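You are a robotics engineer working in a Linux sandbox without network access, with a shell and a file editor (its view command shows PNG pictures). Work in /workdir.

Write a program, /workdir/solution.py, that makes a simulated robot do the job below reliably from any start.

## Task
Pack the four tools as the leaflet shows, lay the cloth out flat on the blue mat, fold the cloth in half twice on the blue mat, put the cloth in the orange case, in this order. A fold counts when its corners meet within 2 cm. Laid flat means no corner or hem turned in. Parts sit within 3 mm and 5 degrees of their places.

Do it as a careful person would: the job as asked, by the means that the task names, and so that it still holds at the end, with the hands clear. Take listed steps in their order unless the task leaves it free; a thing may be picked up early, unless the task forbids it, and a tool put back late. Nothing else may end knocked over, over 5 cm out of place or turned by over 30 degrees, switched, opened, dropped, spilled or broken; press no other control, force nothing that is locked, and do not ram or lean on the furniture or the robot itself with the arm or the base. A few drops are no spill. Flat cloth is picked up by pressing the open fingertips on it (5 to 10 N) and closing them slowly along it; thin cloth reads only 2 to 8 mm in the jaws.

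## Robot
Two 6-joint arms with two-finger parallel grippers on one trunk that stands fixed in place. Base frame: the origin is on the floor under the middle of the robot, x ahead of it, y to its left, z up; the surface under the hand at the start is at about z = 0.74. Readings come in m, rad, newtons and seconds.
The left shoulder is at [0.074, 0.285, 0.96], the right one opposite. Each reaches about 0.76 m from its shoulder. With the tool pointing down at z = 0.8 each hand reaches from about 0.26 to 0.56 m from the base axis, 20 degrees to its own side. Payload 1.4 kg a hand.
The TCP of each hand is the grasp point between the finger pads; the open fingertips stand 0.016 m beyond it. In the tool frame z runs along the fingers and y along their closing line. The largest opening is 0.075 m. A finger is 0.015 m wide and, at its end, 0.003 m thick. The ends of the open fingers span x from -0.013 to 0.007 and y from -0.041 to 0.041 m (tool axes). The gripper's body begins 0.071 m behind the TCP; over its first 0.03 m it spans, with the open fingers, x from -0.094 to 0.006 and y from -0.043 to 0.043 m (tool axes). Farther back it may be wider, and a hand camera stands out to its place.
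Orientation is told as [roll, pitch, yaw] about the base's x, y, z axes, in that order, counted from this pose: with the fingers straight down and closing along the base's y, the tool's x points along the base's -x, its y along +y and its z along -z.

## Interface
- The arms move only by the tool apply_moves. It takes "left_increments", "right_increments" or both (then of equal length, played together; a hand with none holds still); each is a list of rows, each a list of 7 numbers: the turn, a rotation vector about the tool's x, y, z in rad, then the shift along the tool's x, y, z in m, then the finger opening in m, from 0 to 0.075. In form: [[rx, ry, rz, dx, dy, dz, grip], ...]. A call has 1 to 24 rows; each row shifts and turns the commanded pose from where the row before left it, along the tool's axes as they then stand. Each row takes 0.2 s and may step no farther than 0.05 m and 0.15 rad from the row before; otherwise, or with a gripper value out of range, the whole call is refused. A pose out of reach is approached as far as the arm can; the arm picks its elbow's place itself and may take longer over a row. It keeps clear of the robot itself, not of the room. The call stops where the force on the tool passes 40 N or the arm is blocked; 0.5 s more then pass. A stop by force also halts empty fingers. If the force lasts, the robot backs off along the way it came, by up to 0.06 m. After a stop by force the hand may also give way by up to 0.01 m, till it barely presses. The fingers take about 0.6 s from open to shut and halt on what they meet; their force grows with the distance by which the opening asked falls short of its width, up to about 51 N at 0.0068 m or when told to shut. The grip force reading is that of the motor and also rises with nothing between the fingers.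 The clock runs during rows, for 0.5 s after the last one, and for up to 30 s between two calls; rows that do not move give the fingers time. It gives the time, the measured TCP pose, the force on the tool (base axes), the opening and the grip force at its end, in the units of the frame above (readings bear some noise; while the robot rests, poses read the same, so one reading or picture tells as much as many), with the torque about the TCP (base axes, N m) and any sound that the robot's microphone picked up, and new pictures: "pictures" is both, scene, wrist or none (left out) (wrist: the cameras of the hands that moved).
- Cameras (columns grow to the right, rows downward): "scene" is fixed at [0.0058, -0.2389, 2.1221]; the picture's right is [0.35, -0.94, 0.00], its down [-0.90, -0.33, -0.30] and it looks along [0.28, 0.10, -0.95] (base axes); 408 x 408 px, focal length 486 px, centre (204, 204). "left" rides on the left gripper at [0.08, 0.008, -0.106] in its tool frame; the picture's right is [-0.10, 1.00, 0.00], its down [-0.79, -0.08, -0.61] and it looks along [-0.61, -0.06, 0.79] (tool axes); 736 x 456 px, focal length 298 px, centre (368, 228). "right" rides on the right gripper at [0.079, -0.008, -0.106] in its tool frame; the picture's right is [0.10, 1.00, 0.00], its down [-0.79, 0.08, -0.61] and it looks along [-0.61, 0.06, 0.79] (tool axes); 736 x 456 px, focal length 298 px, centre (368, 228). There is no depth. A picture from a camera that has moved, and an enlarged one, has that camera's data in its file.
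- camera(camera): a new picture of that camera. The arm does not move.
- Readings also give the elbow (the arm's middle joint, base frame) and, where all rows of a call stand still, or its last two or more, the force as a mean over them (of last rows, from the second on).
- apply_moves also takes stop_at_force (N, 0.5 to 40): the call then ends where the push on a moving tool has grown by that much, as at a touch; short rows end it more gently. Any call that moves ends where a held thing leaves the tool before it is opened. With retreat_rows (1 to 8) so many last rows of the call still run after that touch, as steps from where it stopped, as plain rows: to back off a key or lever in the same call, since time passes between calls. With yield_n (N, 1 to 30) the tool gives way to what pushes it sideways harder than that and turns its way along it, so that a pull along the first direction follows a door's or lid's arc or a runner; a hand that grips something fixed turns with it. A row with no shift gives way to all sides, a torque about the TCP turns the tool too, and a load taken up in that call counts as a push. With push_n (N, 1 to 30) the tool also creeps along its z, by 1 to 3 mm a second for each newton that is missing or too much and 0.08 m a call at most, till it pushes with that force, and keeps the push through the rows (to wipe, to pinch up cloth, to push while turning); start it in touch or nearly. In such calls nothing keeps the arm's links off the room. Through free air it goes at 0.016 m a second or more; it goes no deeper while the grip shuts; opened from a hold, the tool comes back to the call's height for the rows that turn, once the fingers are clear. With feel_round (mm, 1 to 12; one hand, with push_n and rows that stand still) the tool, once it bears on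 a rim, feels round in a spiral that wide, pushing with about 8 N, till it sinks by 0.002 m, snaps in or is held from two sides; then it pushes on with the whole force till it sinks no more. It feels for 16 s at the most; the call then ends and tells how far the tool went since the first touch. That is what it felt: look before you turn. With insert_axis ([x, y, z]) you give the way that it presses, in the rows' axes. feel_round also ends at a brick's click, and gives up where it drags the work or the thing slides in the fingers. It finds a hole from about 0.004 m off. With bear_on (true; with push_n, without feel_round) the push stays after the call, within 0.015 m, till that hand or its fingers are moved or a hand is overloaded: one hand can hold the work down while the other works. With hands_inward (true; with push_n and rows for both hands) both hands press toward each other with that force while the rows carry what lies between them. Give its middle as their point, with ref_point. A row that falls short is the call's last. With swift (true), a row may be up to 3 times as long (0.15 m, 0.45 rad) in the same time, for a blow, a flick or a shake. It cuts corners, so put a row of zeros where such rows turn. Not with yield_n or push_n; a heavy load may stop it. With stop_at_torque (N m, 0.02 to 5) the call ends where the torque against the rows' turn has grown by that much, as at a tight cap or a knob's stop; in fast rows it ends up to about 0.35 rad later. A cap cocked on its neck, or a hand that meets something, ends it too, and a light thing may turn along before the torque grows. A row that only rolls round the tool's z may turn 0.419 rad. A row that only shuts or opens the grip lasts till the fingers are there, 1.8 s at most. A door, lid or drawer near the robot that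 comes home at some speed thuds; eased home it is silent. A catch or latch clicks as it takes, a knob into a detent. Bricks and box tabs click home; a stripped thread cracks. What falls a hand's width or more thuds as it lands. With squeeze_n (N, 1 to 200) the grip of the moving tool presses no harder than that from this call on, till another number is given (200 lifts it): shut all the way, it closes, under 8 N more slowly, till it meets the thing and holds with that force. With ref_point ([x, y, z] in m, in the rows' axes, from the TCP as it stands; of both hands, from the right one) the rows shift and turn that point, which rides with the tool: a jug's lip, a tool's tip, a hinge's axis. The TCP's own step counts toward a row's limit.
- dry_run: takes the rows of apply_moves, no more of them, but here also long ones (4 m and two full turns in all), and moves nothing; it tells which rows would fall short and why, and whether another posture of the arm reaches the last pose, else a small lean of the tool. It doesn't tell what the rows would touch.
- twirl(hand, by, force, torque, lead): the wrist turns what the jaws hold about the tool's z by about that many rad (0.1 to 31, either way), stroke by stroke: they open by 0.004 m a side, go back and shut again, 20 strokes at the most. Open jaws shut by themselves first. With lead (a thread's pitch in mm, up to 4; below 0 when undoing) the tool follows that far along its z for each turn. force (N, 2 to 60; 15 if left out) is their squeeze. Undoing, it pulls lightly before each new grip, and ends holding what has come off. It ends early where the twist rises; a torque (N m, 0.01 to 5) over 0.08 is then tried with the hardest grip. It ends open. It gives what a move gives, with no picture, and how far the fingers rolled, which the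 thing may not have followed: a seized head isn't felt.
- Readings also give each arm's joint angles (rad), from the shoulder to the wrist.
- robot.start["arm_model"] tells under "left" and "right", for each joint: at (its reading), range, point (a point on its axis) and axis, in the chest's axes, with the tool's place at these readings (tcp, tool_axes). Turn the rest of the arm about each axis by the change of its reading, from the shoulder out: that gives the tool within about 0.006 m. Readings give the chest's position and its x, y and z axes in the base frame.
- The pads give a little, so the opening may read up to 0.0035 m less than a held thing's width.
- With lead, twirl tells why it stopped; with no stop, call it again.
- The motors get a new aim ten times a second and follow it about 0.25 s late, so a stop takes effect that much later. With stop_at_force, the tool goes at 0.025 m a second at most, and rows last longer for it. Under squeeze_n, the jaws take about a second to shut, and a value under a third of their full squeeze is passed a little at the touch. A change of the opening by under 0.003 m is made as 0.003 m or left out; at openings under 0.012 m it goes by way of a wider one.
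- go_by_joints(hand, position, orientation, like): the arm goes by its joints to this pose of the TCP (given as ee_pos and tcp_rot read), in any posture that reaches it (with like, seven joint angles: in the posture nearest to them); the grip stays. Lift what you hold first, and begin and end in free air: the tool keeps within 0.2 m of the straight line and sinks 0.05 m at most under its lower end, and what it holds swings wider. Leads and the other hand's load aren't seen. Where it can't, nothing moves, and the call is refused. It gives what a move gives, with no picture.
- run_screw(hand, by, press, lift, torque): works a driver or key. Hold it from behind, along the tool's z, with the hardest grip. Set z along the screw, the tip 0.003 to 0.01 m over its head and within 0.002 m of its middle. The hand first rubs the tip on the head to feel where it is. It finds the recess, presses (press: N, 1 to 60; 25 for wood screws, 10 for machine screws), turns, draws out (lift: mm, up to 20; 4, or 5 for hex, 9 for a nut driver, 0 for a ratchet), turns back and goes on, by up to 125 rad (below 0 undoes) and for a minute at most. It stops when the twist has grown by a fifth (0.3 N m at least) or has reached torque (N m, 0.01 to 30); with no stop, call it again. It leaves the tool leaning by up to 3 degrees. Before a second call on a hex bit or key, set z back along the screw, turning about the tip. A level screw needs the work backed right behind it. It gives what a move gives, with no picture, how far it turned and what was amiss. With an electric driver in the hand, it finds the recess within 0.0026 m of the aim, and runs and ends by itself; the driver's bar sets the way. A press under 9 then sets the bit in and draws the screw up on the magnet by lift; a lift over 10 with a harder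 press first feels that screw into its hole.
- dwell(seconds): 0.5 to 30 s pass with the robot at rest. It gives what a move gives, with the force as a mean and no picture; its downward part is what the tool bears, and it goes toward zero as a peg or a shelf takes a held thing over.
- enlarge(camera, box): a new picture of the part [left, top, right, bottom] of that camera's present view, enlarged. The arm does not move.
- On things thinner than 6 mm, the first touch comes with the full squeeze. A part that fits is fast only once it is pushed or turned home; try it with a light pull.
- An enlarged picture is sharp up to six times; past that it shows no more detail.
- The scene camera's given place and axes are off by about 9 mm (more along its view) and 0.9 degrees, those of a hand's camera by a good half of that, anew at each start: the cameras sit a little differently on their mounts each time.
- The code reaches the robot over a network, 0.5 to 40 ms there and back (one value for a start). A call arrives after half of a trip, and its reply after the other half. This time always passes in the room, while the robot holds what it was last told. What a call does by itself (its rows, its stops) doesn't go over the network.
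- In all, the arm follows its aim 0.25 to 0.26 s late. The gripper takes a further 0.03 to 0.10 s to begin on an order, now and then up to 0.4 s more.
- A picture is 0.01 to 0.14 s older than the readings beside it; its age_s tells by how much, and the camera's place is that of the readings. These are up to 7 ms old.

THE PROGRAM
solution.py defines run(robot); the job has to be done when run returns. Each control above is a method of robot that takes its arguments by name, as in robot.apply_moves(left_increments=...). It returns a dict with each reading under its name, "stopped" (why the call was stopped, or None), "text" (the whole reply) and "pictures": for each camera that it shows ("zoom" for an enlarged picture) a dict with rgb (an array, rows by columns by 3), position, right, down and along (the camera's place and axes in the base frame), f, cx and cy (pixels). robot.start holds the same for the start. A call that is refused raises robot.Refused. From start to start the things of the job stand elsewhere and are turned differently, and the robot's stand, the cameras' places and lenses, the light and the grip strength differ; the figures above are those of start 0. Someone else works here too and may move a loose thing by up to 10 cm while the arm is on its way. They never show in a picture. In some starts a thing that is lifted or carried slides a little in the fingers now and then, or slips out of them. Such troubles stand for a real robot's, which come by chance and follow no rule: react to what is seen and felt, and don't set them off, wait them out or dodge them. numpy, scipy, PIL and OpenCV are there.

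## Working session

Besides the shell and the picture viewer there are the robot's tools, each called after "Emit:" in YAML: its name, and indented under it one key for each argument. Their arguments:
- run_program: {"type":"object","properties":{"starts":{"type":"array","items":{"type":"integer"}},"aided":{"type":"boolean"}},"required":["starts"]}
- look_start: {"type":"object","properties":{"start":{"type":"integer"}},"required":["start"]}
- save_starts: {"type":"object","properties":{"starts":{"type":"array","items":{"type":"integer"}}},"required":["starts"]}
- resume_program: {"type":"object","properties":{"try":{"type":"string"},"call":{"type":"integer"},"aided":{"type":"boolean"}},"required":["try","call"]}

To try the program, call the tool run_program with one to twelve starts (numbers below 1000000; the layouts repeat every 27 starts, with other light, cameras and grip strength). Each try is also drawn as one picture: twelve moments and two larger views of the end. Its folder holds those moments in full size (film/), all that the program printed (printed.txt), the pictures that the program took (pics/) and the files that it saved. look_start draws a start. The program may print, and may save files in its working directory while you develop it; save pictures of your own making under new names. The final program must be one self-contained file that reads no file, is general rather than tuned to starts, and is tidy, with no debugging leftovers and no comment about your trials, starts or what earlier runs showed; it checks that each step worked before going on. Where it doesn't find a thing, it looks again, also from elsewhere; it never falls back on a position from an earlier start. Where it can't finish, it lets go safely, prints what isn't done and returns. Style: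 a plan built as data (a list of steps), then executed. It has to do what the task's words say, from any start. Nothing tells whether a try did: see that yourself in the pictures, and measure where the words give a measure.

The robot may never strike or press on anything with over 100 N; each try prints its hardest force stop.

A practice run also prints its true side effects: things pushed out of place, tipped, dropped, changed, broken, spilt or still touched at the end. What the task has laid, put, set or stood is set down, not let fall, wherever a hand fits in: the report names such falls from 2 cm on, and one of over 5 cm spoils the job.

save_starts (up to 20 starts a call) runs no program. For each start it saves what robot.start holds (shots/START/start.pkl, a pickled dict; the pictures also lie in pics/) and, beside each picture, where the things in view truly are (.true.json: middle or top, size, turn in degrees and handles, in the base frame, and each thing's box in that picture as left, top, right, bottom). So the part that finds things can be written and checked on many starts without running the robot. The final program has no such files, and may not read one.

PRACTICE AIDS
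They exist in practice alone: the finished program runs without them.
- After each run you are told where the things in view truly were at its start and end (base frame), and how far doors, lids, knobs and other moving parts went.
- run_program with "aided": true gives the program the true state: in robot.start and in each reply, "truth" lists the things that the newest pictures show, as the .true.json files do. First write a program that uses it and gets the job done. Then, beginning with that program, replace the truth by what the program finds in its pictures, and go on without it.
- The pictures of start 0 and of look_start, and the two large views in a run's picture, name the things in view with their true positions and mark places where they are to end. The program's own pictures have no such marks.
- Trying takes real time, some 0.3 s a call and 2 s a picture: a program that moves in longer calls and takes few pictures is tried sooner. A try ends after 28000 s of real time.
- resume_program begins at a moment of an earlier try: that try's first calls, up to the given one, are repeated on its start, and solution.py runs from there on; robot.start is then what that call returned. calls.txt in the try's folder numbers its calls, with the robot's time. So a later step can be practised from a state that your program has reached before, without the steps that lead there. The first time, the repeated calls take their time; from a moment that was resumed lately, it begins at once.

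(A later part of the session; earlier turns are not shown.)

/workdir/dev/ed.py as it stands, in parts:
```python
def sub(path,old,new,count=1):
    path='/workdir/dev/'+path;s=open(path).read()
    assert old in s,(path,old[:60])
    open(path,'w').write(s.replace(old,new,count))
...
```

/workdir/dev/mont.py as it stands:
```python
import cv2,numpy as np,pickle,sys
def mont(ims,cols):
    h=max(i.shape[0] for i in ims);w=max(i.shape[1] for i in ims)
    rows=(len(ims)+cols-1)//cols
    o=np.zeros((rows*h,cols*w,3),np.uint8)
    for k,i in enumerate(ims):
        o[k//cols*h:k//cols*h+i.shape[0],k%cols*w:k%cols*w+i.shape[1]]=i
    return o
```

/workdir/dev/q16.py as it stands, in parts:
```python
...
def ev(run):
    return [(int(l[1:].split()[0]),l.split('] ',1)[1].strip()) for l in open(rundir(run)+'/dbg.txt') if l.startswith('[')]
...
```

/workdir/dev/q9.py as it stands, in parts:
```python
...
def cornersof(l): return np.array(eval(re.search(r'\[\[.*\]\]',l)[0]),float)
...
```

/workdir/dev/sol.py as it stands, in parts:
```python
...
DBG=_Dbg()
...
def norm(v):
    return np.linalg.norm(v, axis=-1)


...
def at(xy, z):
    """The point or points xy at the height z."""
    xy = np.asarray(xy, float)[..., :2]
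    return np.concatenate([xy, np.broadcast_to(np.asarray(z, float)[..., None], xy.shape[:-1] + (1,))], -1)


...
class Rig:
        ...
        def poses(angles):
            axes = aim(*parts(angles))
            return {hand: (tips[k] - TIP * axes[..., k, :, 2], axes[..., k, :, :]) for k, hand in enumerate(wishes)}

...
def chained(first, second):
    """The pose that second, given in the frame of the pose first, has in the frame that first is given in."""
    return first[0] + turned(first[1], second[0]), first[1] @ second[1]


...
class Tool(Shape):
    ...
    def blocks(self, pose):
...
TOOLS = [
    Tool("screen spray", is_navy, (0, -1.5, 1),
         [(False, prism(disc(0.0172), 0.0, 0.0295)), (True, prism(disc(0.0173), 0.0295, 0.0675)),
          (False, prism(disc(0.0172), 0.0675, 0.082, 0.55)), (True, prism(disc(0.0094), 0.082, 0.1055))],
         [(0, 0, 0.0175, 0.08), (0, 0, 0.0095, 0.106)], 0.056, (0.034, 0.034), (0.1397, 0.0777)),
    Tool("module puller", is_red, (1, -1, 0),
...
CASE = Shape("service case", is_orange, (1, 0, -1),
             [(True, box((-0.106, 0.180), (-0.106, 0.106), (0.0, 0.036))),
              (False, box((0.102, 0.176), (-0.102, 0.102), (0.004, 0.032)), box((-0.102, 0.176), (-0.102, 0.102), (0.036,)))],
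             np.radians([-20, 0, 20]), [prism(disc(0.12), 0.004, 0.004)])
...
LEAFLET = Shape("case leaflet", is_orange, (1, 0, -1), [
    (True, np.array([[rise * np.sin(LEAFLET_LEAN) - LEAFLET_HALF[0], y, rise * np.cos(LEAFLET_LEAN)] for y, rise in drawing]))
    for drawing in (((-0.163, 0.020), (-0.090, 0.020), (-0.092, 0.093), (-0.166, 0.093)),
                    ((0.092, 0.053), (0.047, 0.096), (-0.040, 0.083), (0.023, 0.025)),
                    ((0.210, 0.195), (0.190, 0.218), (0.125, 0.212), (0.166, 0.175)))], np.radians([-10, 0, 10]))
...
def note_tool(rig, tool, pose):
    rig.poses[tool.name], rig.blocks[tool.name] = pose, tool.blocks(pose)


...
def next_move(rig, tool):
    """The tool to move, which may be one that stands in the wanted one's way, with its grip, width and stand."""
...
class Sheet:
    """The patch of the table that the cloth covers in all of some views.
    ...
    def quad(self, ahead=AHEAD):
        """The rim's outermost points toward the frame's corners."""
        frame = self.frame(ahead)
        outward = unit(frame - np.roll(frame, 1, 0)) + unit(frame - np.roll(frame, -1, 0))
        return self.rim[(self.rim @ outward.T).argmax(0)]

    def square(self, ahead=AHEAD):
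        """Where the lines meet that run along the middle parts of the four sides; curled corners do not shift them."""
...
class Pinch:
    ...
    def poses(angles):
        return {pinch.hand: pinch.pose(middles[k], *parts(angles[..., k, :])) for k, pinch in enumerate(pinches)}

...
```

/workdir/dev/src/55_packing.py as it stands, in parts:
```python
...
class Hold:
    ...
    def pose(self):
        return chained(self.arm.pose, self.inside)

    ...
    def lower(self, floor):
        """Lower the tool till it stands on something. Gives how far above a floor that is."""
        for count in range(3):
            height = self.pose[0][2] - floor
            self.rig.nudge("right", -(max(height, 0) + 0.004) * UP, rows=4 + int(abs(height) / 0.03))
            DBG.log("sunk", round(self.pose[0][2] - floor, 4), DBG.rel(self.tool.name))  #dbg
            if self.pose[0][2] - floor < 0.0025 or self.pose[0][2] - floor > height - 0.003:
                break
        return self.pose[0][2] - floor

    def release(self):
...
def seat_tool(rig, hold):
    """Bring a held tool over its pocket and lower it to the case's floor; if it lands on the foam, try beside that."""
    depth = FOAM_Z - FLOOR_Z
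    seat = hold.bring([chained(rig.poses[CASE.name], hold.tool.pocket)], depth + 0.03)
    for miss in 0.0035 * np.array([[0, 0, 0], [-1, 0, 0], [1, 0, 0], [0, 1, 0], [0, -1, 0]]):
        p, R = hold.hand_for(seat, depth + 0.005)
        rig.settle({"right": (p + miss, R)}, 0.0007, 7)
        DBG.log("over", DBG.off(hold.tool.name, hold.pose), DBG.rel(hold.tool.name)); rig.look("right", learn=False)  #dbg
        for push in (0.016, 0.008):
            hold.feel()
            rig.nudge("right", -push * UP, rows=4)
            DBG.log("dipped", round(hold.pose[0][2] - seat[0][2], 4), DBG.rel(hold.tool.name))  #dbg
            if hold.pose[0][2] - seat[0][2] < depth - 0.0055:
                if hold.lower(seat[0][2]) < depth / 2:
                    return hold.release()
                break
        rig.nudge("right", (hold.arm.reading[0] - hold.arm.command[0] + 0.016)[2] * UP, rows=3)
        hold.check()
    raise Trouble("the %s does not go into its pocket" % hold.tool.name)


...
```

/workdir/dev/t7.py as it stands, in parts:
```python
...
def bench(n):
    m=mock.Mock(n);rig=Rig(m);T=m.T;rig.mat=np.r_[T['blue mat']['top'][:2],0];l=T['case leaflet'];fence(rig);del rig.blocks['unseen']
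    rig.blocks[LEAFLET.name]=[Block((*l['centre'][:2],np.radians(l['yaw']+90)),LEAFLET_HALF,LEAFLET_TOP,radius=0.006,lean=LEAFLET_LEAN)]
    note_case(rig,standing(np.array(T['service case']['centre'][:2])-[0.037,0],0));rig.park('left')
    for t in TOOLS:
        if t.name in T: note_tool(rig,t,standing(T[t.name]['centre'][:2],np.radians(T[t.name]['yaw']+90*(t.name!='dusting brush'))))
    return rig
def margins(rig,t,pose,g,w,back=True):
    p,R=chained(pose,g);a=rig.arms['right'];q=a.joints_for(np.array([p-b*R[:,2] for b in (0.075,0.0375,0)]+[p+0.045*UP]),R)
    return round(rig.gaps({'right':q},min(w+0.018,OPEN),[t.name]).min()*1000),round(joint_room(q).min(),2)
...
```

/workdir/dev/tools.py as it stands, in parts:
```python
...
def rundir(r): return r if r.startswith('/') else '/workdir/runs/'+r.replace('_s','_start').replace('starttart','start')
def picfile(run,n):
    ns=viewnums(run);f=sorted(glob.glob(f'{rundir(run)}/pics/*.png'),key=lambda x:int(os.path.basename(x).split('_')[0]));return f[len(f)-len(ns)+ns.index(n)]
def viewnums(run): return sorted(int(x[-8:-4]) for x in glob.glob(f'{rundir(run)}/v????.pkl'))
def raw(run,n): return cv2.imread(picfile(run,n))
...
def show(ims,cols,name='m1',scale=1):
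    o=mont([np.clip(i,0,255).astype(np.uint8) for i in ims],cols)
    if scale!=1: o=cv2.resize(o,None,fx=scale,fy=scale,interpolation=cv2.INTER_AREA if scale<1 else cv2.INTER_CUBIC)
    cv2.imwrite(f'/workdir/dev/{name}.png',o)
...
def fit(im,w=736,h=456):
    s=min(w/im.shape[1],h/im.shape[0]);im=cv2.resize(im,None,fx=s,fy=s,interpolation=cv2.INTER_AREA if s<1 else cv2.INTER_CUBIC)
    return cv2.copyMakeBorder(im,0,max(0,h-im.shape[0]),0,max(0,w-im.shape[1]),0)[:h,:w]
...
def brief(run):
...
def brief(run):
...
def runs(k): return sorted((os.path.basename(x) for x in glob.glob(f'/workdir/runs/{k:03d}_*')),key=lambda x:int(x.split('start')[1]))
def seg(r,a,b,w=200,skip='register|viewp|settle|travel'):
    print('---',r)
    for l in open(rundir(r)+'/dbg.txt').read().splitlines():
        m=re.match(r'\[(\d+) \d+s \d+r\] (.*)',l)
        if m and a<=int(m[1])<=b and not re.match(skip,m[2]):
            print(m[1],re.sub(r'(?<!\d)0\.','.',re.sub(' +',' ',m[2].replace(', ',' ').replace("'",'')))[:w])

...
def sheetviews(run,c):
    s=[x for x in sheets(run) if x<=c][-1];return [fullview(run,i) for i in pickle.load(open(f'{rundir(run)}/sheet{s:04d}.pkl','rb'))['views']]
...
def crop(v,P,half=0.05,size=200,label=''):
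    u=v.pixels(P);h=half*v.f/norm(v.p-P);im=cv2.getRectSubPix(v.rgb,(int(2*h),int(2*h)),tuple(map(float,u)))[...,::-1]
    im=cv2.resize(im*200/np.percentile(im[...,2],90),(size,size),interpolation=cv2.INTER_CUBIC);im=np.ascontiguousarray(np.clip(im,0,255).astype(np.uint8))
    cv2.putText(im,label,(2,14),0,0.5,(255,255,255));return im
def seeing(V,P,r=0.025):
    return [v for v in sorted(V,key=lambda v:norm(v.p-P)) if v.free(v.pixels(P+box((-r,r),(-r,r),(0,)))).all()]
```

```bash
cd /workdir/dev; python - <<'E'
from ed import *
p='src/55_packing.py'
sub(p,'''            if self.pose[0][2] - floor < 0.0025 or self.pose[0][2] - floor > height - 0.003:
                break
        return self.pose[0][2] - floor
''','''            left = self.pose[0][2] - floor
            if left < 0.0025 or (left > height - 0.003 and (count or height > 0.012)):
                break
        return left
''')
sub(p,'''hold.arm.command[0] + 0.016)[2]''','''hold.arm.command[0] + 0.022)[2]''')
E
python build.py --lib; (python t7.py > t7.out 2>&1 &) ; python - <<'E'
from tools import *
for r in runs(49):
    if any('cloth' in l for l in open(rundir(r)+'/dbg.txt')): brief(r)
E
```

```text
tart200 not to be seen: screen spray  not to be seen: screen spray  there is no room to grip screen spray  there is no room to grip screen spray  there is no room to grip screen spray  Trouble('screen spray could not be packed')  there is no room to grip screen spray  there is no room to grip screen spray  there is no room to grip screen spray  there is no room to grip screen spray  there is no room to grip screen spray  there is no room to grip screen spray  Trouble('screen spray could not be packed') 
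tart201 |203| Pl+ Pr+ r.32 apex.258 Pr+ r.64 |251| E- Pl+r+ r.79 |270| s.85 |281| s.85 |292| s.83 |303| E+ Pr+l+ r.88 |322| s.97 |333| s.97 |344| s.98 |355| s.98 |366| E+ Pr+l+ r.9 |385| s.97 |396| s.98 |407| s.98 |418| FLAT Pr+l+ r.51 |437| |475| Trouble('fold is not neat')  |482| Pl+ Pr+ !slip cloth slipped out of fingers  |515| Pl+ Pr+ r.16 apex.142 Pr+ r.21 |560| Pl+ Pr+ r.27 apex.191 Pr+ r.38
tart202 |162| Pl+ Pr+ r.39 apex.336 Pr+ r.65 |210| E- Pl+r+ r.67 |230| E+ Pr+l+ r.62 |249| E- !slip Pl-r+ Pl+ r.29 |279| Pl+ Pr+ r.37 apex.247 Pr+ r.29 |327| E- Pl+r+ r.42 |346| E+ !slip Pr-l+ Pr+ r.77 |373| E- Pl+r+ r.89 |393| s.94 |404| s.92 |415| s.95 |426| s.94 |437| E- Pl+r+ r.93 |456| s.93 |467| s.94 |478| s.95 |489| FLAT Pr+l+ r.51 |510| |540| Trouble('fold is not neat') 
tart203 dusting brush has been moved  dusting brush has been moved  dusting brush has been moved  dusting brush has been moved  dusting brush has been moved  dusting brush has been moved  Trouble('dusting brush could not be packed')  dusting brush has been moved  dusting brush has been moved  dusting brush has been moved  dusting brush has been moved  dusting brush has been moved  dusting brush has been moved  Trouble('dusting brush could not be packed') 
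tart204 screen spray does not go into its pocket  screen spray does not go into its pocket  |262| Pl+ Pr+ r.45 apex.376 !slip Pr- Pr+ r.78 |318| E- Pl+r+ r.9 |339| s.9 |350| s.95 |361| s.94 |372| s.98 |383| E+ Pr+l- Pl+ r.91 |409| s.95 |420| s.99 |431| s.0 |442| s.99 |453| FLAT Pr+l+ r.51 |474| Trouble('lower layer could not be pinched')  |508| E+ Pr+l+ r.53 |530| E- !slip Pl-r+ Pl+ r.96 |559| s.98 |570| s.97 |581| s.98
tart205 |135| Pl+ Pr+ r.33 apex.187 Pr+ r.31 |182| E- Pl+r+ r.38 |202| E+ Pr+l+ r.8 |221| s.86 |232| s.91 |243| s.95 |254| s.96 |265| E- Pl+r+ r.84 |284| s.96 |295| s.98 |306| s.96 |317| s.94 |328| E+ Pr+l+ r.9 |347| s.96 |358| s.97 |369| s.97 |380| FLAT Pr+l+ r.51 |401| |439|
tart206 module puller has been moved  !STOP stopped in row 13 (right hand): the arm was blocked; |208| Pl+ Pr+ r.3 apex.238 Pr+ r.27 |256| E- Pl+r+ r.35 |275| E+ Pr+l+ r.3 |295| E- Pl+r+ r.49 |316| E+ Pr+l+ r.83 |337| E- Pl+r+ r.89 |356| s.94 |367| s.95 |378| s.97 |389| s.99 |400| E- !far Pl+r+ r.92 |422| s.98 |433| s.95 |444| s.99 |455| s.98 |466| E- Pl+r+ r.84 |487| s.88 |498| s.91 |509| s.96 |520| s.96 |531| E- Pl+r+ r.91
tart207 |187| Pl+ Pr+ r.27 apex.231 Pr+ r.5 |234| E- !slip Pl+r- Pr+ r.75 |261| E- !slip Pl-r+ Pl+ r.88 |289| s.87 |300| s.89 |311| s.88 |322| s.89 |333| E+ !slip Pr-l+ Pr+ r.9 |362| s.87 |373| s.89 |384| s.95 |395| s.95 |406| E- Pl+r- Pr- Pr+ r.85 |435| s.93 |446| s.95 |457| s.96 |469| s.98 |480| E+ !slip Pr+l- Pl+ r.85 |509| s.89 |520| s.89 |531| s.87
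tart208 |184| Pl+ Pr+ r.42 apex.262 Pr- Pr+ r.35 |237| E- Pl+r+ r.44 |259| E+ !arm Pr-l- Pr+l+ r.7 |288| E- Pl+r+ r.89 |310| s.93 |321| s.93 |332| s.94 |343| s.95 |354| E- Pl+r+ r.88 |375| s.93 |386| s.93 |397| s.97 |408| FLAT Pr+l+ r.51 |428| |467| Trouble('fold is not neat')  |474| Pl+ Pr+ r.42 apex.331 Pr+ r.67 |521| E- Pl+r+ r.81 |542| s.85
tart209 !slip module puller slipped out of fingers  module puller slipped out of fingers  not to be seen: module puller, pocket torch  not to be seen: module puller, pocket torch  not to be seen: module puller, pocket torch  not to be seen: module puller, pocket torch  not to be seen: module puller, pocket torch  Trouble('module puller could not be packed')  module puller has been moved  not to be seen: pocket torch  not to be seen: module puller, pocket torch  not to be seen: pocket torch  not to be seen: pocket torch  not to be seen: module puller, pocket torch  Trouble('module puller could not be packed') 
tart210 |175| Pl+ Pr+ r.39 apex.272 Pr+ r.82 |221| s.83 |232| s.81 |243| s.88 |254| s.91 |265| E- Pl+r+ r.93 |284| s.96 |295| FLAT Pr+l+ r.52 |316| |358|
tart211 !slip pocket torch slipped out of fingers  pocket torch slipped out of fingers  |183| Pl+ Pr+ r.28 apex.201 Pr+ r.31 |231| E- Pl+r+ r.35 |250| E+ Pr+l+ r.5 |272| E- Pl+r+ r.79 |293| s.84 |304| s.87 |315| s.89 |326| s.92 |337| E+ Pr+l- Pl+ r.89 |363| s.99 |374| FLAT Pr+l+ r.51 |396| |428| Trouble('fold is not neat')  |435| Pl+ Pr- Pr+ r.63 apex.244 Pr+ r.57 |486| E- Pl+r+ r.92 |508| s.96 |519| s.98
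```

```bash
cd /workdir/dev; cat q21.py | cut -c1-260; python q21.py 48; python q21.py 49;python q19.py 48; python q19.py 49; cat t7.out | cut -c1-120 | head -30
```

```text
from q16 import *
def stages(r):
    E=ev(r)
    for i,(n,l) in enumerate(E):
        if not l.startswith('cloth flat'): continue
        F=cornersof(l);far=F[:,0]>F[:,0].mean();left=F[:,1]>F[:,1].mean();idx=lambda f,s:int(np.flatnonzero((far==f)&(left==s))[0])
        k=next((k for k in range(i,len(E)) if E[k][1].startswith(('cloth once','cloth failed'))),None)
        if k is None or 'failed' in E[k][1]: continue
        j=next((j for j in range(k+1,len(E)) if E[j][1].startswith(('cloth twice','cloth failed','cloth flat'))),len(E)-1)
        o='';ax=SL
        for _,x in E[k:j+1]:
            if x.startswith('cloth'):
                C=cornersof(x);t=x.split()[1]
                if t=='hung': ax=left_of(SPINEWARD)
                o+=' '+t[:4]+str([int((C[idx(False,s)]-C[idx(True,s)])[:2]@ax) for s in (False,True)]).replace(' ','')
        print(r[:3],r[-3:],o)
if __name__=='__main__':
  for k in sys.argv[1:]:
    for r in runs(int(k)):
        try: stages(r)
        except Exception as e: pass
048 110  once[-5,-1] bare[-3,0] edge[0,1] pinc[1,4] hung[-2,18] laid[-1,6] twic[-1,6]
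048 111  once[-2,-5] bare[-2,-4] edge[1,-7] pinc[3,-1] hung[6,0] laid[0,0] twic[0,1]
048 114  once[0,-22] bare[0,-23] edge[3,-22] pinc[5,-18] hung[7,-18] laid[2,-16] twic[2,-15]
048 117  once[-2,13] bare[-2,12] edge[-1,15] bare[-1,16] edge[-2,19] pinc[2,20] hung[8,45] laid[16,62] twic[17,56]
048 120  once[-9,-3] bare[-9,-6] edge[-30,-29] bare[-29,-26] edge[-45,-27] bare[-44,-27] edge[-50,-27] pinc[-65,-25] hung[-149,-56] laid[-150,-86] twic[-150,-86]
048 121  once[0,-2] bare[1,-2] edge[2,-1] pinc[4,1] hung[8,12] laid[8,17] twic[8,16]
048 125  once[8,-5] bare[10,-4] edge[8,-3] pinc[12,0] hung[20,4] laid[26,-7] twic[26,-7]
048 127  once[-8,-23] bare[-3,-24] edge[-23,-28] bare[-22,-30] edge[-34,-28] pinc[-35,-29] fail[60,16]
048 129  once[1,-2] bare[2,0] edge[2,2] pinc[3,3] hung[10,4] laid[5,1] twic[5,1]
048 130  once[-15,-4] bare[-15,-1] edge[-27,-10] bare[-28,-7] edge[-46,-22] bare[-49,-23] edge[-76,-31] pinc[-88,-35] hung[-202,-59] laid[-223,-89] twic[-227,-90]
049 201  once[-1,14] bare[-1,14] bare[-1,14] edge[-2,15] pinc[4,20] hung[6,17] laid[4,23] twic[5,19]
049 202  once[11,14] edge[15,16] pinc[18,18] hung[21,10] laid[47,16] twic[45,15]
049 204  once[-7,-2] bare[-4,-2] bare[-1,-1] edge[-17,-20] fail[-17,-20]
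049 205  once[-24,0] bare[-22,2] bare[-21,3] edge[-25,6] pinc[-6,8] hung[7,15] laid[-1,11] twic[-1,11]
049 208  once[0,1] bare[0,0] bare[1,0] edge[4,-1] pinc[15,1] hung[25,11] laid[18,-5] twic[16,-5]
049 210  once[-6,0] bare[-5,-1] bare[-3,-2] edge[0,-3] pinc[3,0] hung[10,13] laid[4,6] twic[2,5]
049 211  once[-6,6] bare[-9,6] edge[-4,7] pinc[5,10] hung[19,13] laid[14,10] twic[14,10]
048 110  .0082 b0.26 .0055
      hung out [-15 -17  19  13] left [  3   0   8 -11] z [45 43 43 40] gap 37
      laid out [ 0 -1  1  0] left [ 4  3  0 -7] z [0 0 1 0] gap 11
      twic out [ 1 -1  0  1] left [ 4  3  0 -7] z [0 0 1 0] gap 10 sides [135 161 145 153] [ 1  0  9 -4] [3 6 6 9] 0.244 
048 111  .0059 b0.49 .0048
      hung out [ -5 -10  12   2] left [-3  4  0  0] z [40 45 42 41] gap 22
      laid out [-2 -6  5  3] left [-3 -4  4  4] z [3 1 4 2] gap 13
      twic out [-2 -6  5  3] left [-3 -4  4  3] z [2 0 5 2] gap 14 sides [141 145 142 153] [-4  8 -2 -2] [ 8 14  4  4] 0.242 
048 114  .0058 b0.22 .0026
      hung out [ -8 -14   8  14] left [-15  -7   2  20] z [37 40 41 58] gap 46
      laid out [  5   1   9 -15] left [-15 -12   6  22] z [ 6  0  8 10] gap 42
      twic out [  5   1   8 -15] left [-15 -12   6  21] z [ 6  0  7 11] gap 41 sides [135 154 142 159] [-2  2  4 -3] [4 7 3 9] 0.246 
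048 117  .0031 b0.42 .0027 b0.77 .0065
      hung out [-19 -19  44  -7] left [  7  15  12 -34] z [37 43 58 53] gap 68
      laid out [ -2   6   6 -11] left [ 11  28  12 -50] z [ 0  0 14  0] gap 79
      twic out [ -1   6   6 -11] left [ 12  30   7 -49] z [ 0  0 14  0] gap 80 sides [119 137 160 149] [-1  6 -3  1] [ 6  7 32  9] 0.249 
048 120  .0019 b1.0 .0081 b1.0 .0063 b0.8 .0081
      hung out [-45  14  32  -2] left [ 88 -61 -42  15] z [ 0 97 26  0] gap 187
      laid out [ -6 -45  24  27] left [ 88 -63 -55  31] z [ 0  0  0 13] gap 156
      twic out [ -6 -45  24  27] left [ 88 -63 -55  31] z [ 0  1  0 12] gap 156 sides [166 163 124 200] [-5  3 -1 -1] [12 18  5 20] 0.313 
048 121  .0045 b0.29 .0045
      hung out [-12 -18  18  13] left [-4  5  5 -7] z [37 33 41 41] gap 36
      laid out [-2  0  5 -4] left [ -2   7   6 -11] z [ 3  0 17  7] gap 21
      twic out [-2  0  5 -3] left [ -2   7   6 -11] z [ 3  0 17  6] gap 21 sides [135 150 152 148] [-3  6 -3 -4] [ 5  3 11  7] 0.243 
048 125  .0035 b0.18 .0046
      hung out [-5 -9  8  6] left [-10  10   3  -2] z [38 40 41 33] gap 21
      laid out [-5 -6  5  6] left [-8 18 -9 -1] z [ 0 -1  0  0] gap 29
      twic out [-5 -6  5  6] left [-8 18 -9 -1] z [ 0 -1  0  0] gap 29 sides [143 151 144 143] [-3  0 -3 -2] [5 6 7 4] 0.243 
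048 127  .007 b1.0 .0066 b0.81 .0
048 129  .006 b0.04 .007
      hung out [-10 -11  14   8] left [-5  5  2 -2] z [39 43 44 39] gap 25
      laid out [ 1 -3  2  1] left [-1  4  0 -2] z [1 0 4 3] gap 7
      twic out [ 1 -4  1  1] left [-2  4  0 -2] z [1 0 4 3] gap 7 sides [137 162 150 149] [-2  3  7 -2] [3 4 4 5] 0.241 
048 130  .0069 b1.0 .0018 b1.0 .0102 b0.82 .0096
      hung out [-8  7  7 -7] left [128 -74 -57   3] z [-2 65 53  0] gap 213
      laid out [  4 -30 -12  37] left [145 -78 -78  11] z [21  0  0  1] gap 227
      twic out [  4 -31 -13  39] left [147 -80 -79  11] z [20  0  0  2] gap 230 sides [153 166 142 232] [-4 -3 -2  3] [ 6  8 13 42] 0.358 
049 201  .006 b0.04 .0066
      hung out [-11 -16  24   3] left [-5  1 11 -6] z [37 42 64 37] gap 47
      laid out [  3  -1 -11   9] left [-6 -2 16 -8] z [ 0  0 19  1] gap 35
      twic out [  3  -2 -10   9] left [-5  0 12 -7] z [ 0  0 16  0] gap 31 sides [143 114 162 152] [-3 16 -3 -4] [ 5  4 16  7] 0.23 [
049 202  .005 b0.0 .0043
      hung out [-23  -5   8  19] left [ -1  20  -4 -15] z [39 34 54 41] gap 44
      laid out [  1 -12   2  10] left [-13  34  -2 -19] z [0 4 1 1] gap 57
      twic out [  0 -12   2  10] left [-11  34  -4 -19] z [0 4 1 4] gap 57 sides [138 149 115 146] [-2 -2  6 -2] [ 5 13  1  5] 0.213 
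049 204  .0058 b1.0
049 205  .0026 b0.11 .0032
      hung out [ -5 -37  30  11] left [  6  13  -2 -18] z [53 49 48 40] gap 68
      laid out [-11  -5   6   9] left [  9   8  -3 -14] z [ 2 -1 14  1] gap 31
      twic out [-11  -5   6   9] left [  9   8  -3 -14] z [ 2 -1 14  2] gap 31 sides [143 140 135 152] [-2 -4  2 -2] [ 4 12  1  5] 0.234 
049 208  .0026 b0.28 .0036
      hung out [ -5 -15  23  -3] left [-12  14   4  -7] z [38 49 42 39] gap 40
      laid out [  1 -13   8   4] left [ -1  17 -11  -5] z [0 0 0 0] gap 35
      twic out [  0 -14   9   5] left [ -1  16 -10  -5] z [0 0 2 0] gap 35 sides [150 118 152 151] [ 1  4 -4 -1] [ 9  5 15  4] 0.237 
049 210  .0029 b0.38 .0101
      hung out [-11 -13  17   6] left [-11   0  12  -1] z [36 42 39 38] gap 36
      laid out [-1 -7  3  5] left [-10  -6  11   4] z [1 0 2 0] gap 21
      twic out [-1 -7  3  5] left [-9 -6 10  5] z [1 0 1 0] gap 19 sides [141 152 144 162] [-3  0  2 -6] [5 7 3 8] 0.256 
049 211  .007 b0.13 .0069
      hung out [-31 -19  32  17] left [-11   9   8  -6] z [40 44 54 43] gap 66
      laid out [ 5 -7 -2  4] left [-9  6  7 -4] z [ 0  0 14 10] gap 22
      twic out [ 5 -7 -1  3] left [-9  6  6 -4] z [ 0  0 13 10] gap 21 sides [141 146 123 144] [-3 -5  3  0] [ 5 20  5  5] 0.228 
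```

```bash
cd /workdir/dev; python - <<'E'
from tools import *
ims=[]
for r,a,b in (('049_start204',474,500),('049_start208',428,460),('049_start205',401,432)):
    seg(r,a,b,w=110,skip='register|viewp|travel|settle|sides|plan|cloth|trimmed|checkp|pressed')
    ns=[n for n in viewnums(r) if a<n<b]
    z=[n for n in ns if 'zoom' in picfile(r,n)]
    row=[fit(raw(r,n),368,228) for n in z[-3:]]+[fit(raw(r,[n for n in ns if n>z[-1]][0]),368,228)]
    ims+=row+[row[0]*0]*(4-len(row))
show(ims,4)
E
```

```text
--- 049_start204
476 line [5.2 3.2] .017 .007
478 line [6.8 4.4] .022 .01
478 toe [ 3.4 -2.4 -7.5 . ]
481 pushed [-2. -4. .] .016
484 line [4.0 3.2] .06 .011
484 toe [-10.6 1.9 1.7 5.3]
487 pushed [-1. -2. .] .0118
490 line [5.2 4.8] .058 .021
490 toe [ 3.8 2.7 -1.5 11.3]
492 line [3.2 3.2] .055 .012
492 toe [-1. 1.2 -1.6 11.3]
493 shut {right: (.0058 [-3.0 1.0 -1.0])}
495 beneath 1.0 .0017
495 TROUBLE Trouble(the lower layer could not be pinched) [fold_again:2422 take_open_edge:2410]
--- 049_start208
430 line [4.0 4.8] .015 .007
432 line [4.4 4.0] .052 .011
432 toe [-1. 1.7 -6.3 4. ]
435 pushed [-5. -3. .] .0117
438 line [6.0 6.0] .06 .016
438 toe [-.6 2. -4.8 6. ]
441 pushed [-2. -3. .] .0092
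444 line [9.6 8.8] .06 .019
444 toe [ 1.4 .1 -5.6 9. ]
446 line [10.0 8.4] .06 .019
446 toe [-.6 .2 -5.2 9. ]
447 shut {right: (.0026 [.0 -.0 .0])}
449 beneath .28 .0024
450 line [4.4 5.6] .04 .008
451 touch {left: [.8 1.7]}
453 shut {left: (.0036 [1.0 .0 .0])}
--- 049_start205
403 line [4.8 4.8] .019 .007
405 line [9.6 5.6] .03 .011
405 toe [ 1. 1.4 -6.3 . ]
408 pushed [-1. -4. .] .0151
411 line [5.6 3.2] .039 .013
411 toe [-9. 1.5 1.4 5.6]
414 pushed [-1. -4. .] .0109
417 line [9.2 6.0] .054 .019
417 toe [ .6 -.2 -.6 11.2]
418 shut {right: (.0026 [-1.0 .0 -1.0])}
420 beneath .11 .0023
421 line [3.2 3.6] .037 .008
422 touch {left: [2.7 1.4]}
423 touch {left: [-.4 1.2]}
425 shut {left: (.0032 [2.0 -.0 .0])}
```

View /workdir/dev/m1.png

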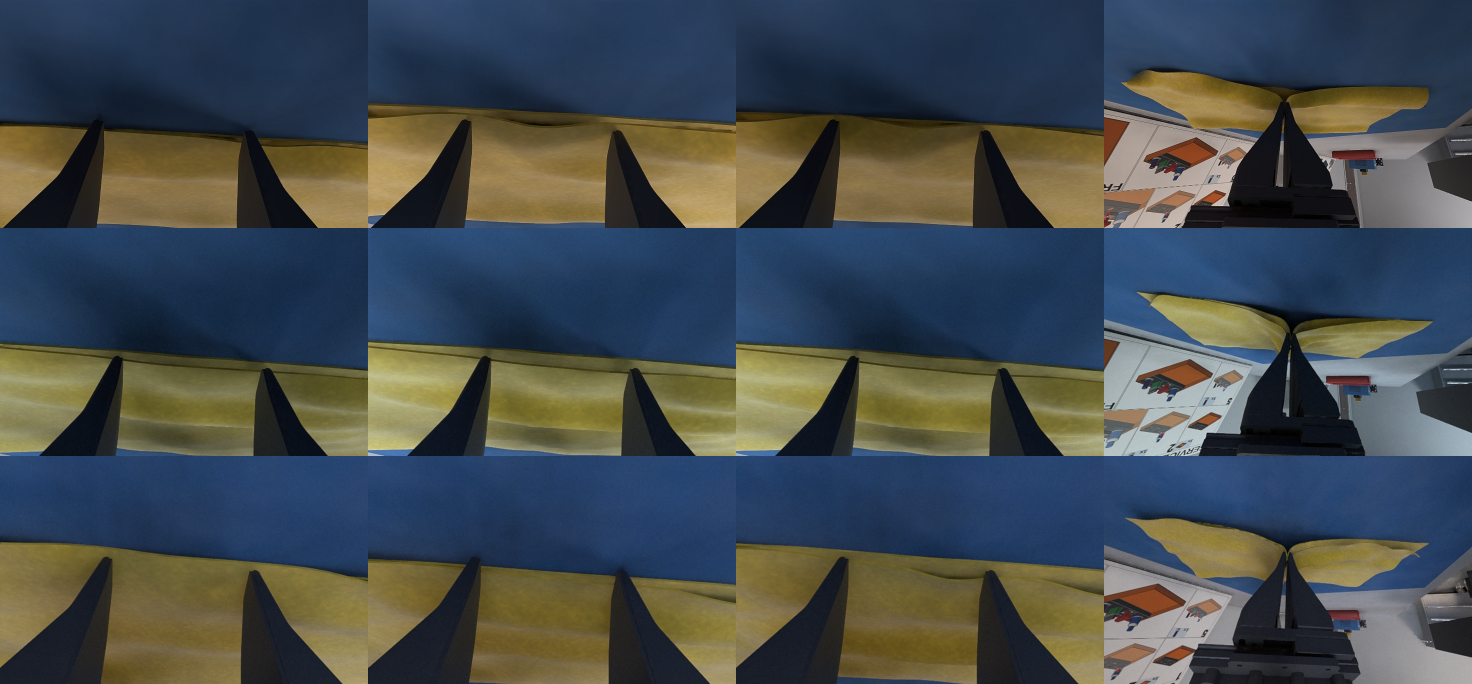

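```bash
cd /workdir/dev; grep -n "def finger_solids" -A14 src/15_shapes.py; grep -n "def aim" -A10 src/10_geometry.py; grep -n "def attitude" -A8 src/10_geometry.py; for s in 111 120 130 127 129 114 121; do echo $s $(grep -E "checkpoint|cloth (flat|once)" /workdir/runs/048_start$s/dbg.txt | grep -A1 -E "cloth once" | head -2 | cut -c1-22 | tr '\n' ' ') $(grep -B3 "cloth flat" /workdir/runs/048_start$s/dbg.txt | grep checkp | head -1| cut -c1-20); done; cat t7.out | cut -c1-100 | head -30
```

```text
29:def finger_solids(opening):
30-    solids = []
31-    for side in (-1, 1):
32-        rings = [box((low, high), (side * opening / 2, side * (opening / 2 + thick)), (z,))
33-                 for z, low, high, thick in FINGER]
34-        solids += [np.stack(pair, 1).reshape(8, 3) for pair in zip(rings, rings[1:])]
35-    return solids
36-
37-
38-@functools.lru_cache(maxsize=None)
39-def hand_points(opening_mm):
40-    return np.vstack([LATTICE @ solid for solid in finger_solids(opening_mm / 1000) + HAND_BODY + HAND_CAMERA])
41-
42-
43-def carried(points, p, R):
56:def aim(heading=0.0, tilt=0.0, bank=0.0, spin=0.0):
57-    """Tool axes with the fingers' wide side to a heading, tilted from the vertical toward it and banked to its left."""
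58-    return rot_z(heading) @ rot_y(-np.asarray(tilt)) @ rot_x(bank) @ rot_z(spin) @ DOWN
59-
60-
61-def attitude(R):
62-    """The heading, tilt and bank of tool axes."""
63-    M = R @ DOWN
64-    return np.array([bearing(M[:, 0]), np.arcsin(np.clip(M[2, 0], -1, 1)), np.arctan2(M[2, 1], M[2, 2])])
65-
66-
61:def attitude(R):
62-    """The heading, tilt and bank of tool axes."""
63-    M = R @ DOWN
64-    return np.array([bearing(M[:, 0]), np.arcsin(np.clip(M[2, 0], -1, 1)), np.arctan2(M[2, 1], M[2, 2])])
65-
66-
67-def turned(R, v):
68-    return (R @ np.asarray(v)[..., None])[..., 0]
69-
111 [126 218s 687r] cloth [127 219s 688r] checkp
120 [144 257s 828r] cloth [145 258s 829r] checkp
130 [199 353s 968r] cloth [200 355s 969r] checkp
127 [265 456s 1214r] cloth [266 457s 1215r] check
129 [204 346s 1022r] cloth [205 348s 1023r] check
114 [126 226s 743r] cloth [127 228s 744r] checkp
121 [197 332s 869r] cloth [198 334s 870r] checkp
```

```bash
cd /workdir/dev; grep -n "^FINGER" -A4 src/15_shapes.py; grep -n "^TIP\|TOE" src/10_geometry.py src/15_shapes.py; pgrep -fa t7.py; cat t7.out | wc -l; cat q16.py | cut -c1-200 | head -12
```

```text
8:FINGER = ((0.016, -0.007, 0.007, 0.0035), (0.0, -0.013, 0.007, 0.006), (-0.02, -0.030, 0.007, 0.012),
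9-          (-0.036, -0.055, 0.008, 0.019), (-0.048, -0.094, 0.008, 0.024), (-0.064, -0.094, 0.008, 0.028))
10-HAND_BODY = [box((-0.094, 0.004), (-0.045, 0.045), (-0.058, -0.075)),
11-             box((-0.090, 0.000), (-0.043, 0.043), (-0.075, -0.098)),
12-             box((-0.075, -0.013), (-0.031, 0.031), (-0.098, -0.200))]
src/10_geometry.py:19:TIP = 0.016
src/10_geometry.py:20:TOE = 0.006
0
from q9 import *
def ev(run):
    return [(int(l[1:].split()[0]),l.split('] ',1)[1].strip()) for l in open(rundir(run)+'/dbg.txt') if l.startswith('[')]
SL=SLANT
if __name__=='__main__':
  for r in runs(int(sys.argv[1])):
    E=ev(r)
    for i,(n,l) in enumerate(E):
        if l!='FLAT': continue
        j=next((k for k in range(i,len(E)) if E[k][1].startswith(('cloth once','cloth failed'))),None)
        if j is None: continue
        C=cornersof(E[i+1][1]);pin=[x for _,x in E[i:j] if x.startswith('PINCH')]
```

```bash
cd /workdir/dev; cat q25.py | cut -c1-220; cat t7.out | cut -c1-110 | head -30
```

```text
from q16 import *
def kink(r,cs,which):
    ims=[]
    for c in cs:
        V=sheetviews(r,c);S=Sheet(V);P=at(S.quad()[which],0.745)
        for v in seeing(V,P,0.015)[:2]: ims.append(crop(v,P,0.04,240,f'{r[-3:]}@{c}'))
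    return (ims+[ims[0]*0]*8)[:8]
ims=kink('049_start201',[322,344,366,396],3)+kink('049_start205',[284,295,328,369],1)+kink('049_start206',[356,378,400,444],2)+kink('049_start204',[361,383,420,431],0)+kink('049_start207',[373,384,406,457],1)
show(ims,8)
0 | spray [-47, 40] S (11, 0.09) | 7
1 | 3
2 | brush [36, 60]X S (12, 0.29) | 7
3 | uller [-51, 45]X S (13, 0.59) | torch [72, 60] (12, 0.19) | 10
4 | 3
5 | 3
6 | uller [-27, 60]X S (9, 0.17) | 11
7 | 3
8 | 10
9 | 3
10 | 3
11 | 3
12 | brush [3, 15] S (41, 0.14) | uller [-35, 50]X S (30, 0.24) | 18
13 | uller [35, 60]X S (21, 0.11) | brush [14, 30] (11, 0.21) | 7
14 | uller [-83, 55] (22, 0.09) | brush [-3, 60] (11, 0.46) | 3
15 | uller [-23, 50]X S (40, 0.19) | 9
16 | spray [8, 50] (21, 0.1) | 2
17 | uller [11, 35]X S (10, 0.17) | 9
18 | uller [11, 55] (10, 0.22) | 5
19 | uller [-26, 40]X S (29, 0.17) | brush [-40, 45]X S (24, 0.16) | 15
20 | dusting brush NONE | 8
21 | torch [9, 50] S (15, 0.2) | uller [-9, 60]X S (14, 0.13) | brush [25, 5] (10, 0.19) | 15
22 | uller [21, 50]X S (28, 0.2) | 9
23 | brush [30, 40]X S (11, 0.18) | 9
24 | 3
25 | brush [-17, 20] S (44, 0.25) | 12
26 | torch [-26, 30] S (15, 0.29) | 12
```

```bash
cd /workdir/dev; cat > t21.py <<'E'
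from t7 import *
import sol
os.chdir('/tmp/mock')
n=int(sys.argv[1]);rig=bench(n);DBG.log=lambda *a:print(*a) if a[0]=='grip' else None
print(rig.mat,{k:np.round(v[0],3) for k,v in rig.poses.items()},rig.blocks[LEAFLET.name][0].__dict__)
for t in TOOLS:
    seat=chained(rig.poses[CASE.name],t.pocket)
    for k in range(4):
        try: u,g,w,st=next_move(rig,t)
        except Trouble: print('NONE');break
        print(margins(rig,u,rig.poses[u.name],g,w))
        if st is None: break
        note_tool(rig,u,st)
    note_tool(rig,t,seat)
E
python t21.py 20; cat > q27.py <<'E'
from q16 import *
ims=[]
for k in (48,49):
  for r in runs(k):
    E=ev(r)
    for i,(n,l) in enumerate(E):
        if l!='FLAT': continue
        V=sheetviews(r,n);S=Sheet(V);Q=S.square();C=cornersof(E[i+1][1]);q=S.quad()
        for j in range(4):
            if norm(q[j]-Q[j])>0.008:
                P=at(q[j],0.745);c=C[np.argmin(norm(C[:,:2]/1000-Q[j]))]
                ims+=([crop(v,P,0.035,180,f'{r[-3:]} {norm(q[j]-Q[j])*1000:.0f} z{c[2]-742:.0f}') for v in seeing(V,P,0.015)[:2]]+[np.zeros((180,180,3))]*2)[:2]
        break
print(len(ims));show((ims+[ims[0]*0]*8)[:(len(ims)+7)//8*8][:40],8)
E
python q27.py
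```

```text
[0.41 0.01 0.  ] {'service case': array([ 0.338, -0.325,  0.74 ]), 'screen spray': array([ 0.657, -0.333,  0.74 ]), 'module puller': array([ 0.599, -0.42 ,  0.74 ]), 'pocket torch': array([ 0.568, -0.361,  0.74 ])} {'pose': array([0.75, 0.01, 0.  ]), 'half': array([0.097, 0.21 ]), 'top': 1.005, 'bottom': 0.74, 'radius': 0.006, 'lean': 0.61}
grip screen spray 1.27 [-53.  55.] 0.034 False 0.0
(19, 0.32)
grip module puller 1.42 [-24.  25.] 0.018 False 0.0
(16, 0.26)
24Traceback (most recent call last):
  File "/workdir/dev/t21.py", line 9, in <module>
    try: u,g,w,st=next_move(rig,t)
                  ~~~~~~~~~^^^^^^^
  File "/workdir/dev/sol.py", line 1451, in next_move
    cost, *plan = plan_move(rig, tool)
                  ~~~~~~~~~^^^^^^^^^^^
  File "/workdir/dev/sol.py", line 1440, in plan_move
    pose, pocket = rig.poses[tool.name], chained(rig.poses[CASE.name], tool.pocket)
                   ~~~~~~~~~^^^^^^^^^^^
KeyError: 'dusting brush'
```

View /workdir/dev/m1.png

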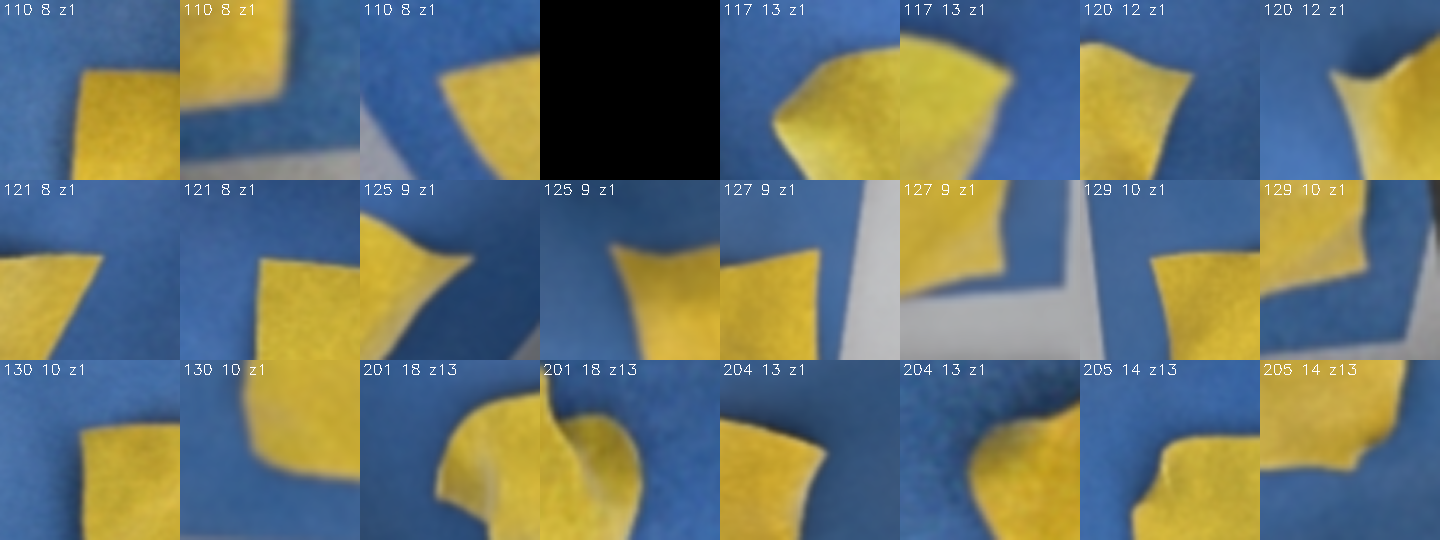

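```bash
cd /workdir/dev; python - <<'E'
from q16 import *
for k in (48,49):
  for r in runs(k):
    E=ev(r)
    for i,(n,l) in enumerate(E):
        if l.startswith('cloth once'):
            p=next((x for _,x in E[i:] if x.startswith('plan')),'');s=next((x for _,x in E[i:] if x.startswith("shut {'left")),'')
            print(r[-3:],p[5:],s[14:22],end=' | ');break
E
grep -n "def minimise" -A16 src/10_geometry.py
```

```text
110 [[55.0, 32.0], [-124.0, 19.0]] 0.0 0.16 (0.0055, | 111 [[59.0, 33.0], [-122.0, 23.0]] 0.35 0.94 (0.0048, | 114 [[55.0, 33.0], [-123.0, 19.0]] 0.0 0.15 (0.0026, | 117 [[59.0, 33.0], [-122.0, 23.0]] 0.37 1.12 (0.0065, | 120 [[56.0, 31.0], [-124.0, 25.0]] 0.0 0.21 (0.0081, | 121 [[54.0, 34.0], [-126.0, 14.0]] 0.0 0.11 (0.0045, | 125 [[59.0, 31.0], [-120.0, 17.0]] 0.0 0.11 (0.0046, | 127 [[55.0, 31.0], [56.0, -14.0]] 0.0 0.58 (0.0, [1 | 129 [[55.0, 32.0], [-124.0, 18.0]] 0.01 0.13 (0.007,  | 130 [[57.0, 31.0], [-120.0, 26.0]] 0.0 0.23 (0.0096, | 201 [[55.0, 30.0], [-125.0, 20.0]] 0.01 0.14 (0.0066, | 202 [[54.0, 33.0], [-123.0, 19.0]] 0.0 0.15 (0.0043, | 204 [[55.0, 33.0], [-123.0, 22.0]] 0.0 0.18 (0.0, [- | 205 [[57.0, 31.0], [-124.0, 18.0]] 0.0 0.13 (0.0032, | 208 [[56.0, 34.0], [-123.0, 18.0]] 0.0 0.14 (0.0036, | 210 [[58.0, 31.0], [-123.0, 22.0]] 0.0 0.18 (0.0101, | 211 [[55.0, 33.0], [-124.0, 22.0]] 0.0 0.19 (0.0069, | 118:def minimise(cost, seeds, spread, rounds=5, count=100):
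119-    """Search at random around the best so far; cost rates many candidates at once. Gives the best one."""
120-    draw = np.random.default_rng(0).standard_normal
121-    tried = np.array(seeds, float)
122-    for shrink in np.geomspace(1, 0.12, rounds):
123-        best = tried[np.argsort(cost(tried))[:4]]
124-        around = best[np.arange(count) % len(best)]
125-        tried = np.concatenate([best, around + shrink * np.asarray(spread) * draw(around.shape)])
126-    return tried[np.argmin(cost(tried))]
127-
128-
129-# -------------------------------------------------------------- kinematics
130-
131-JOINT_LOW = np.array([-2.583, -1.536, 0.035, -1.536, 0.035, -2.059])
132-JOINT_HIGH = np.array([3.019, 2.059, 3.054, 1.536, 3.107, 2.059])
133-UPPER_ARM, FOREARM, WRIST = 0.264, np.array([0.245, 0.0, 0.06]), 0.074
134-WRIST_TO_TCP = np.array([0.044, 0.0, 0.1663])
```

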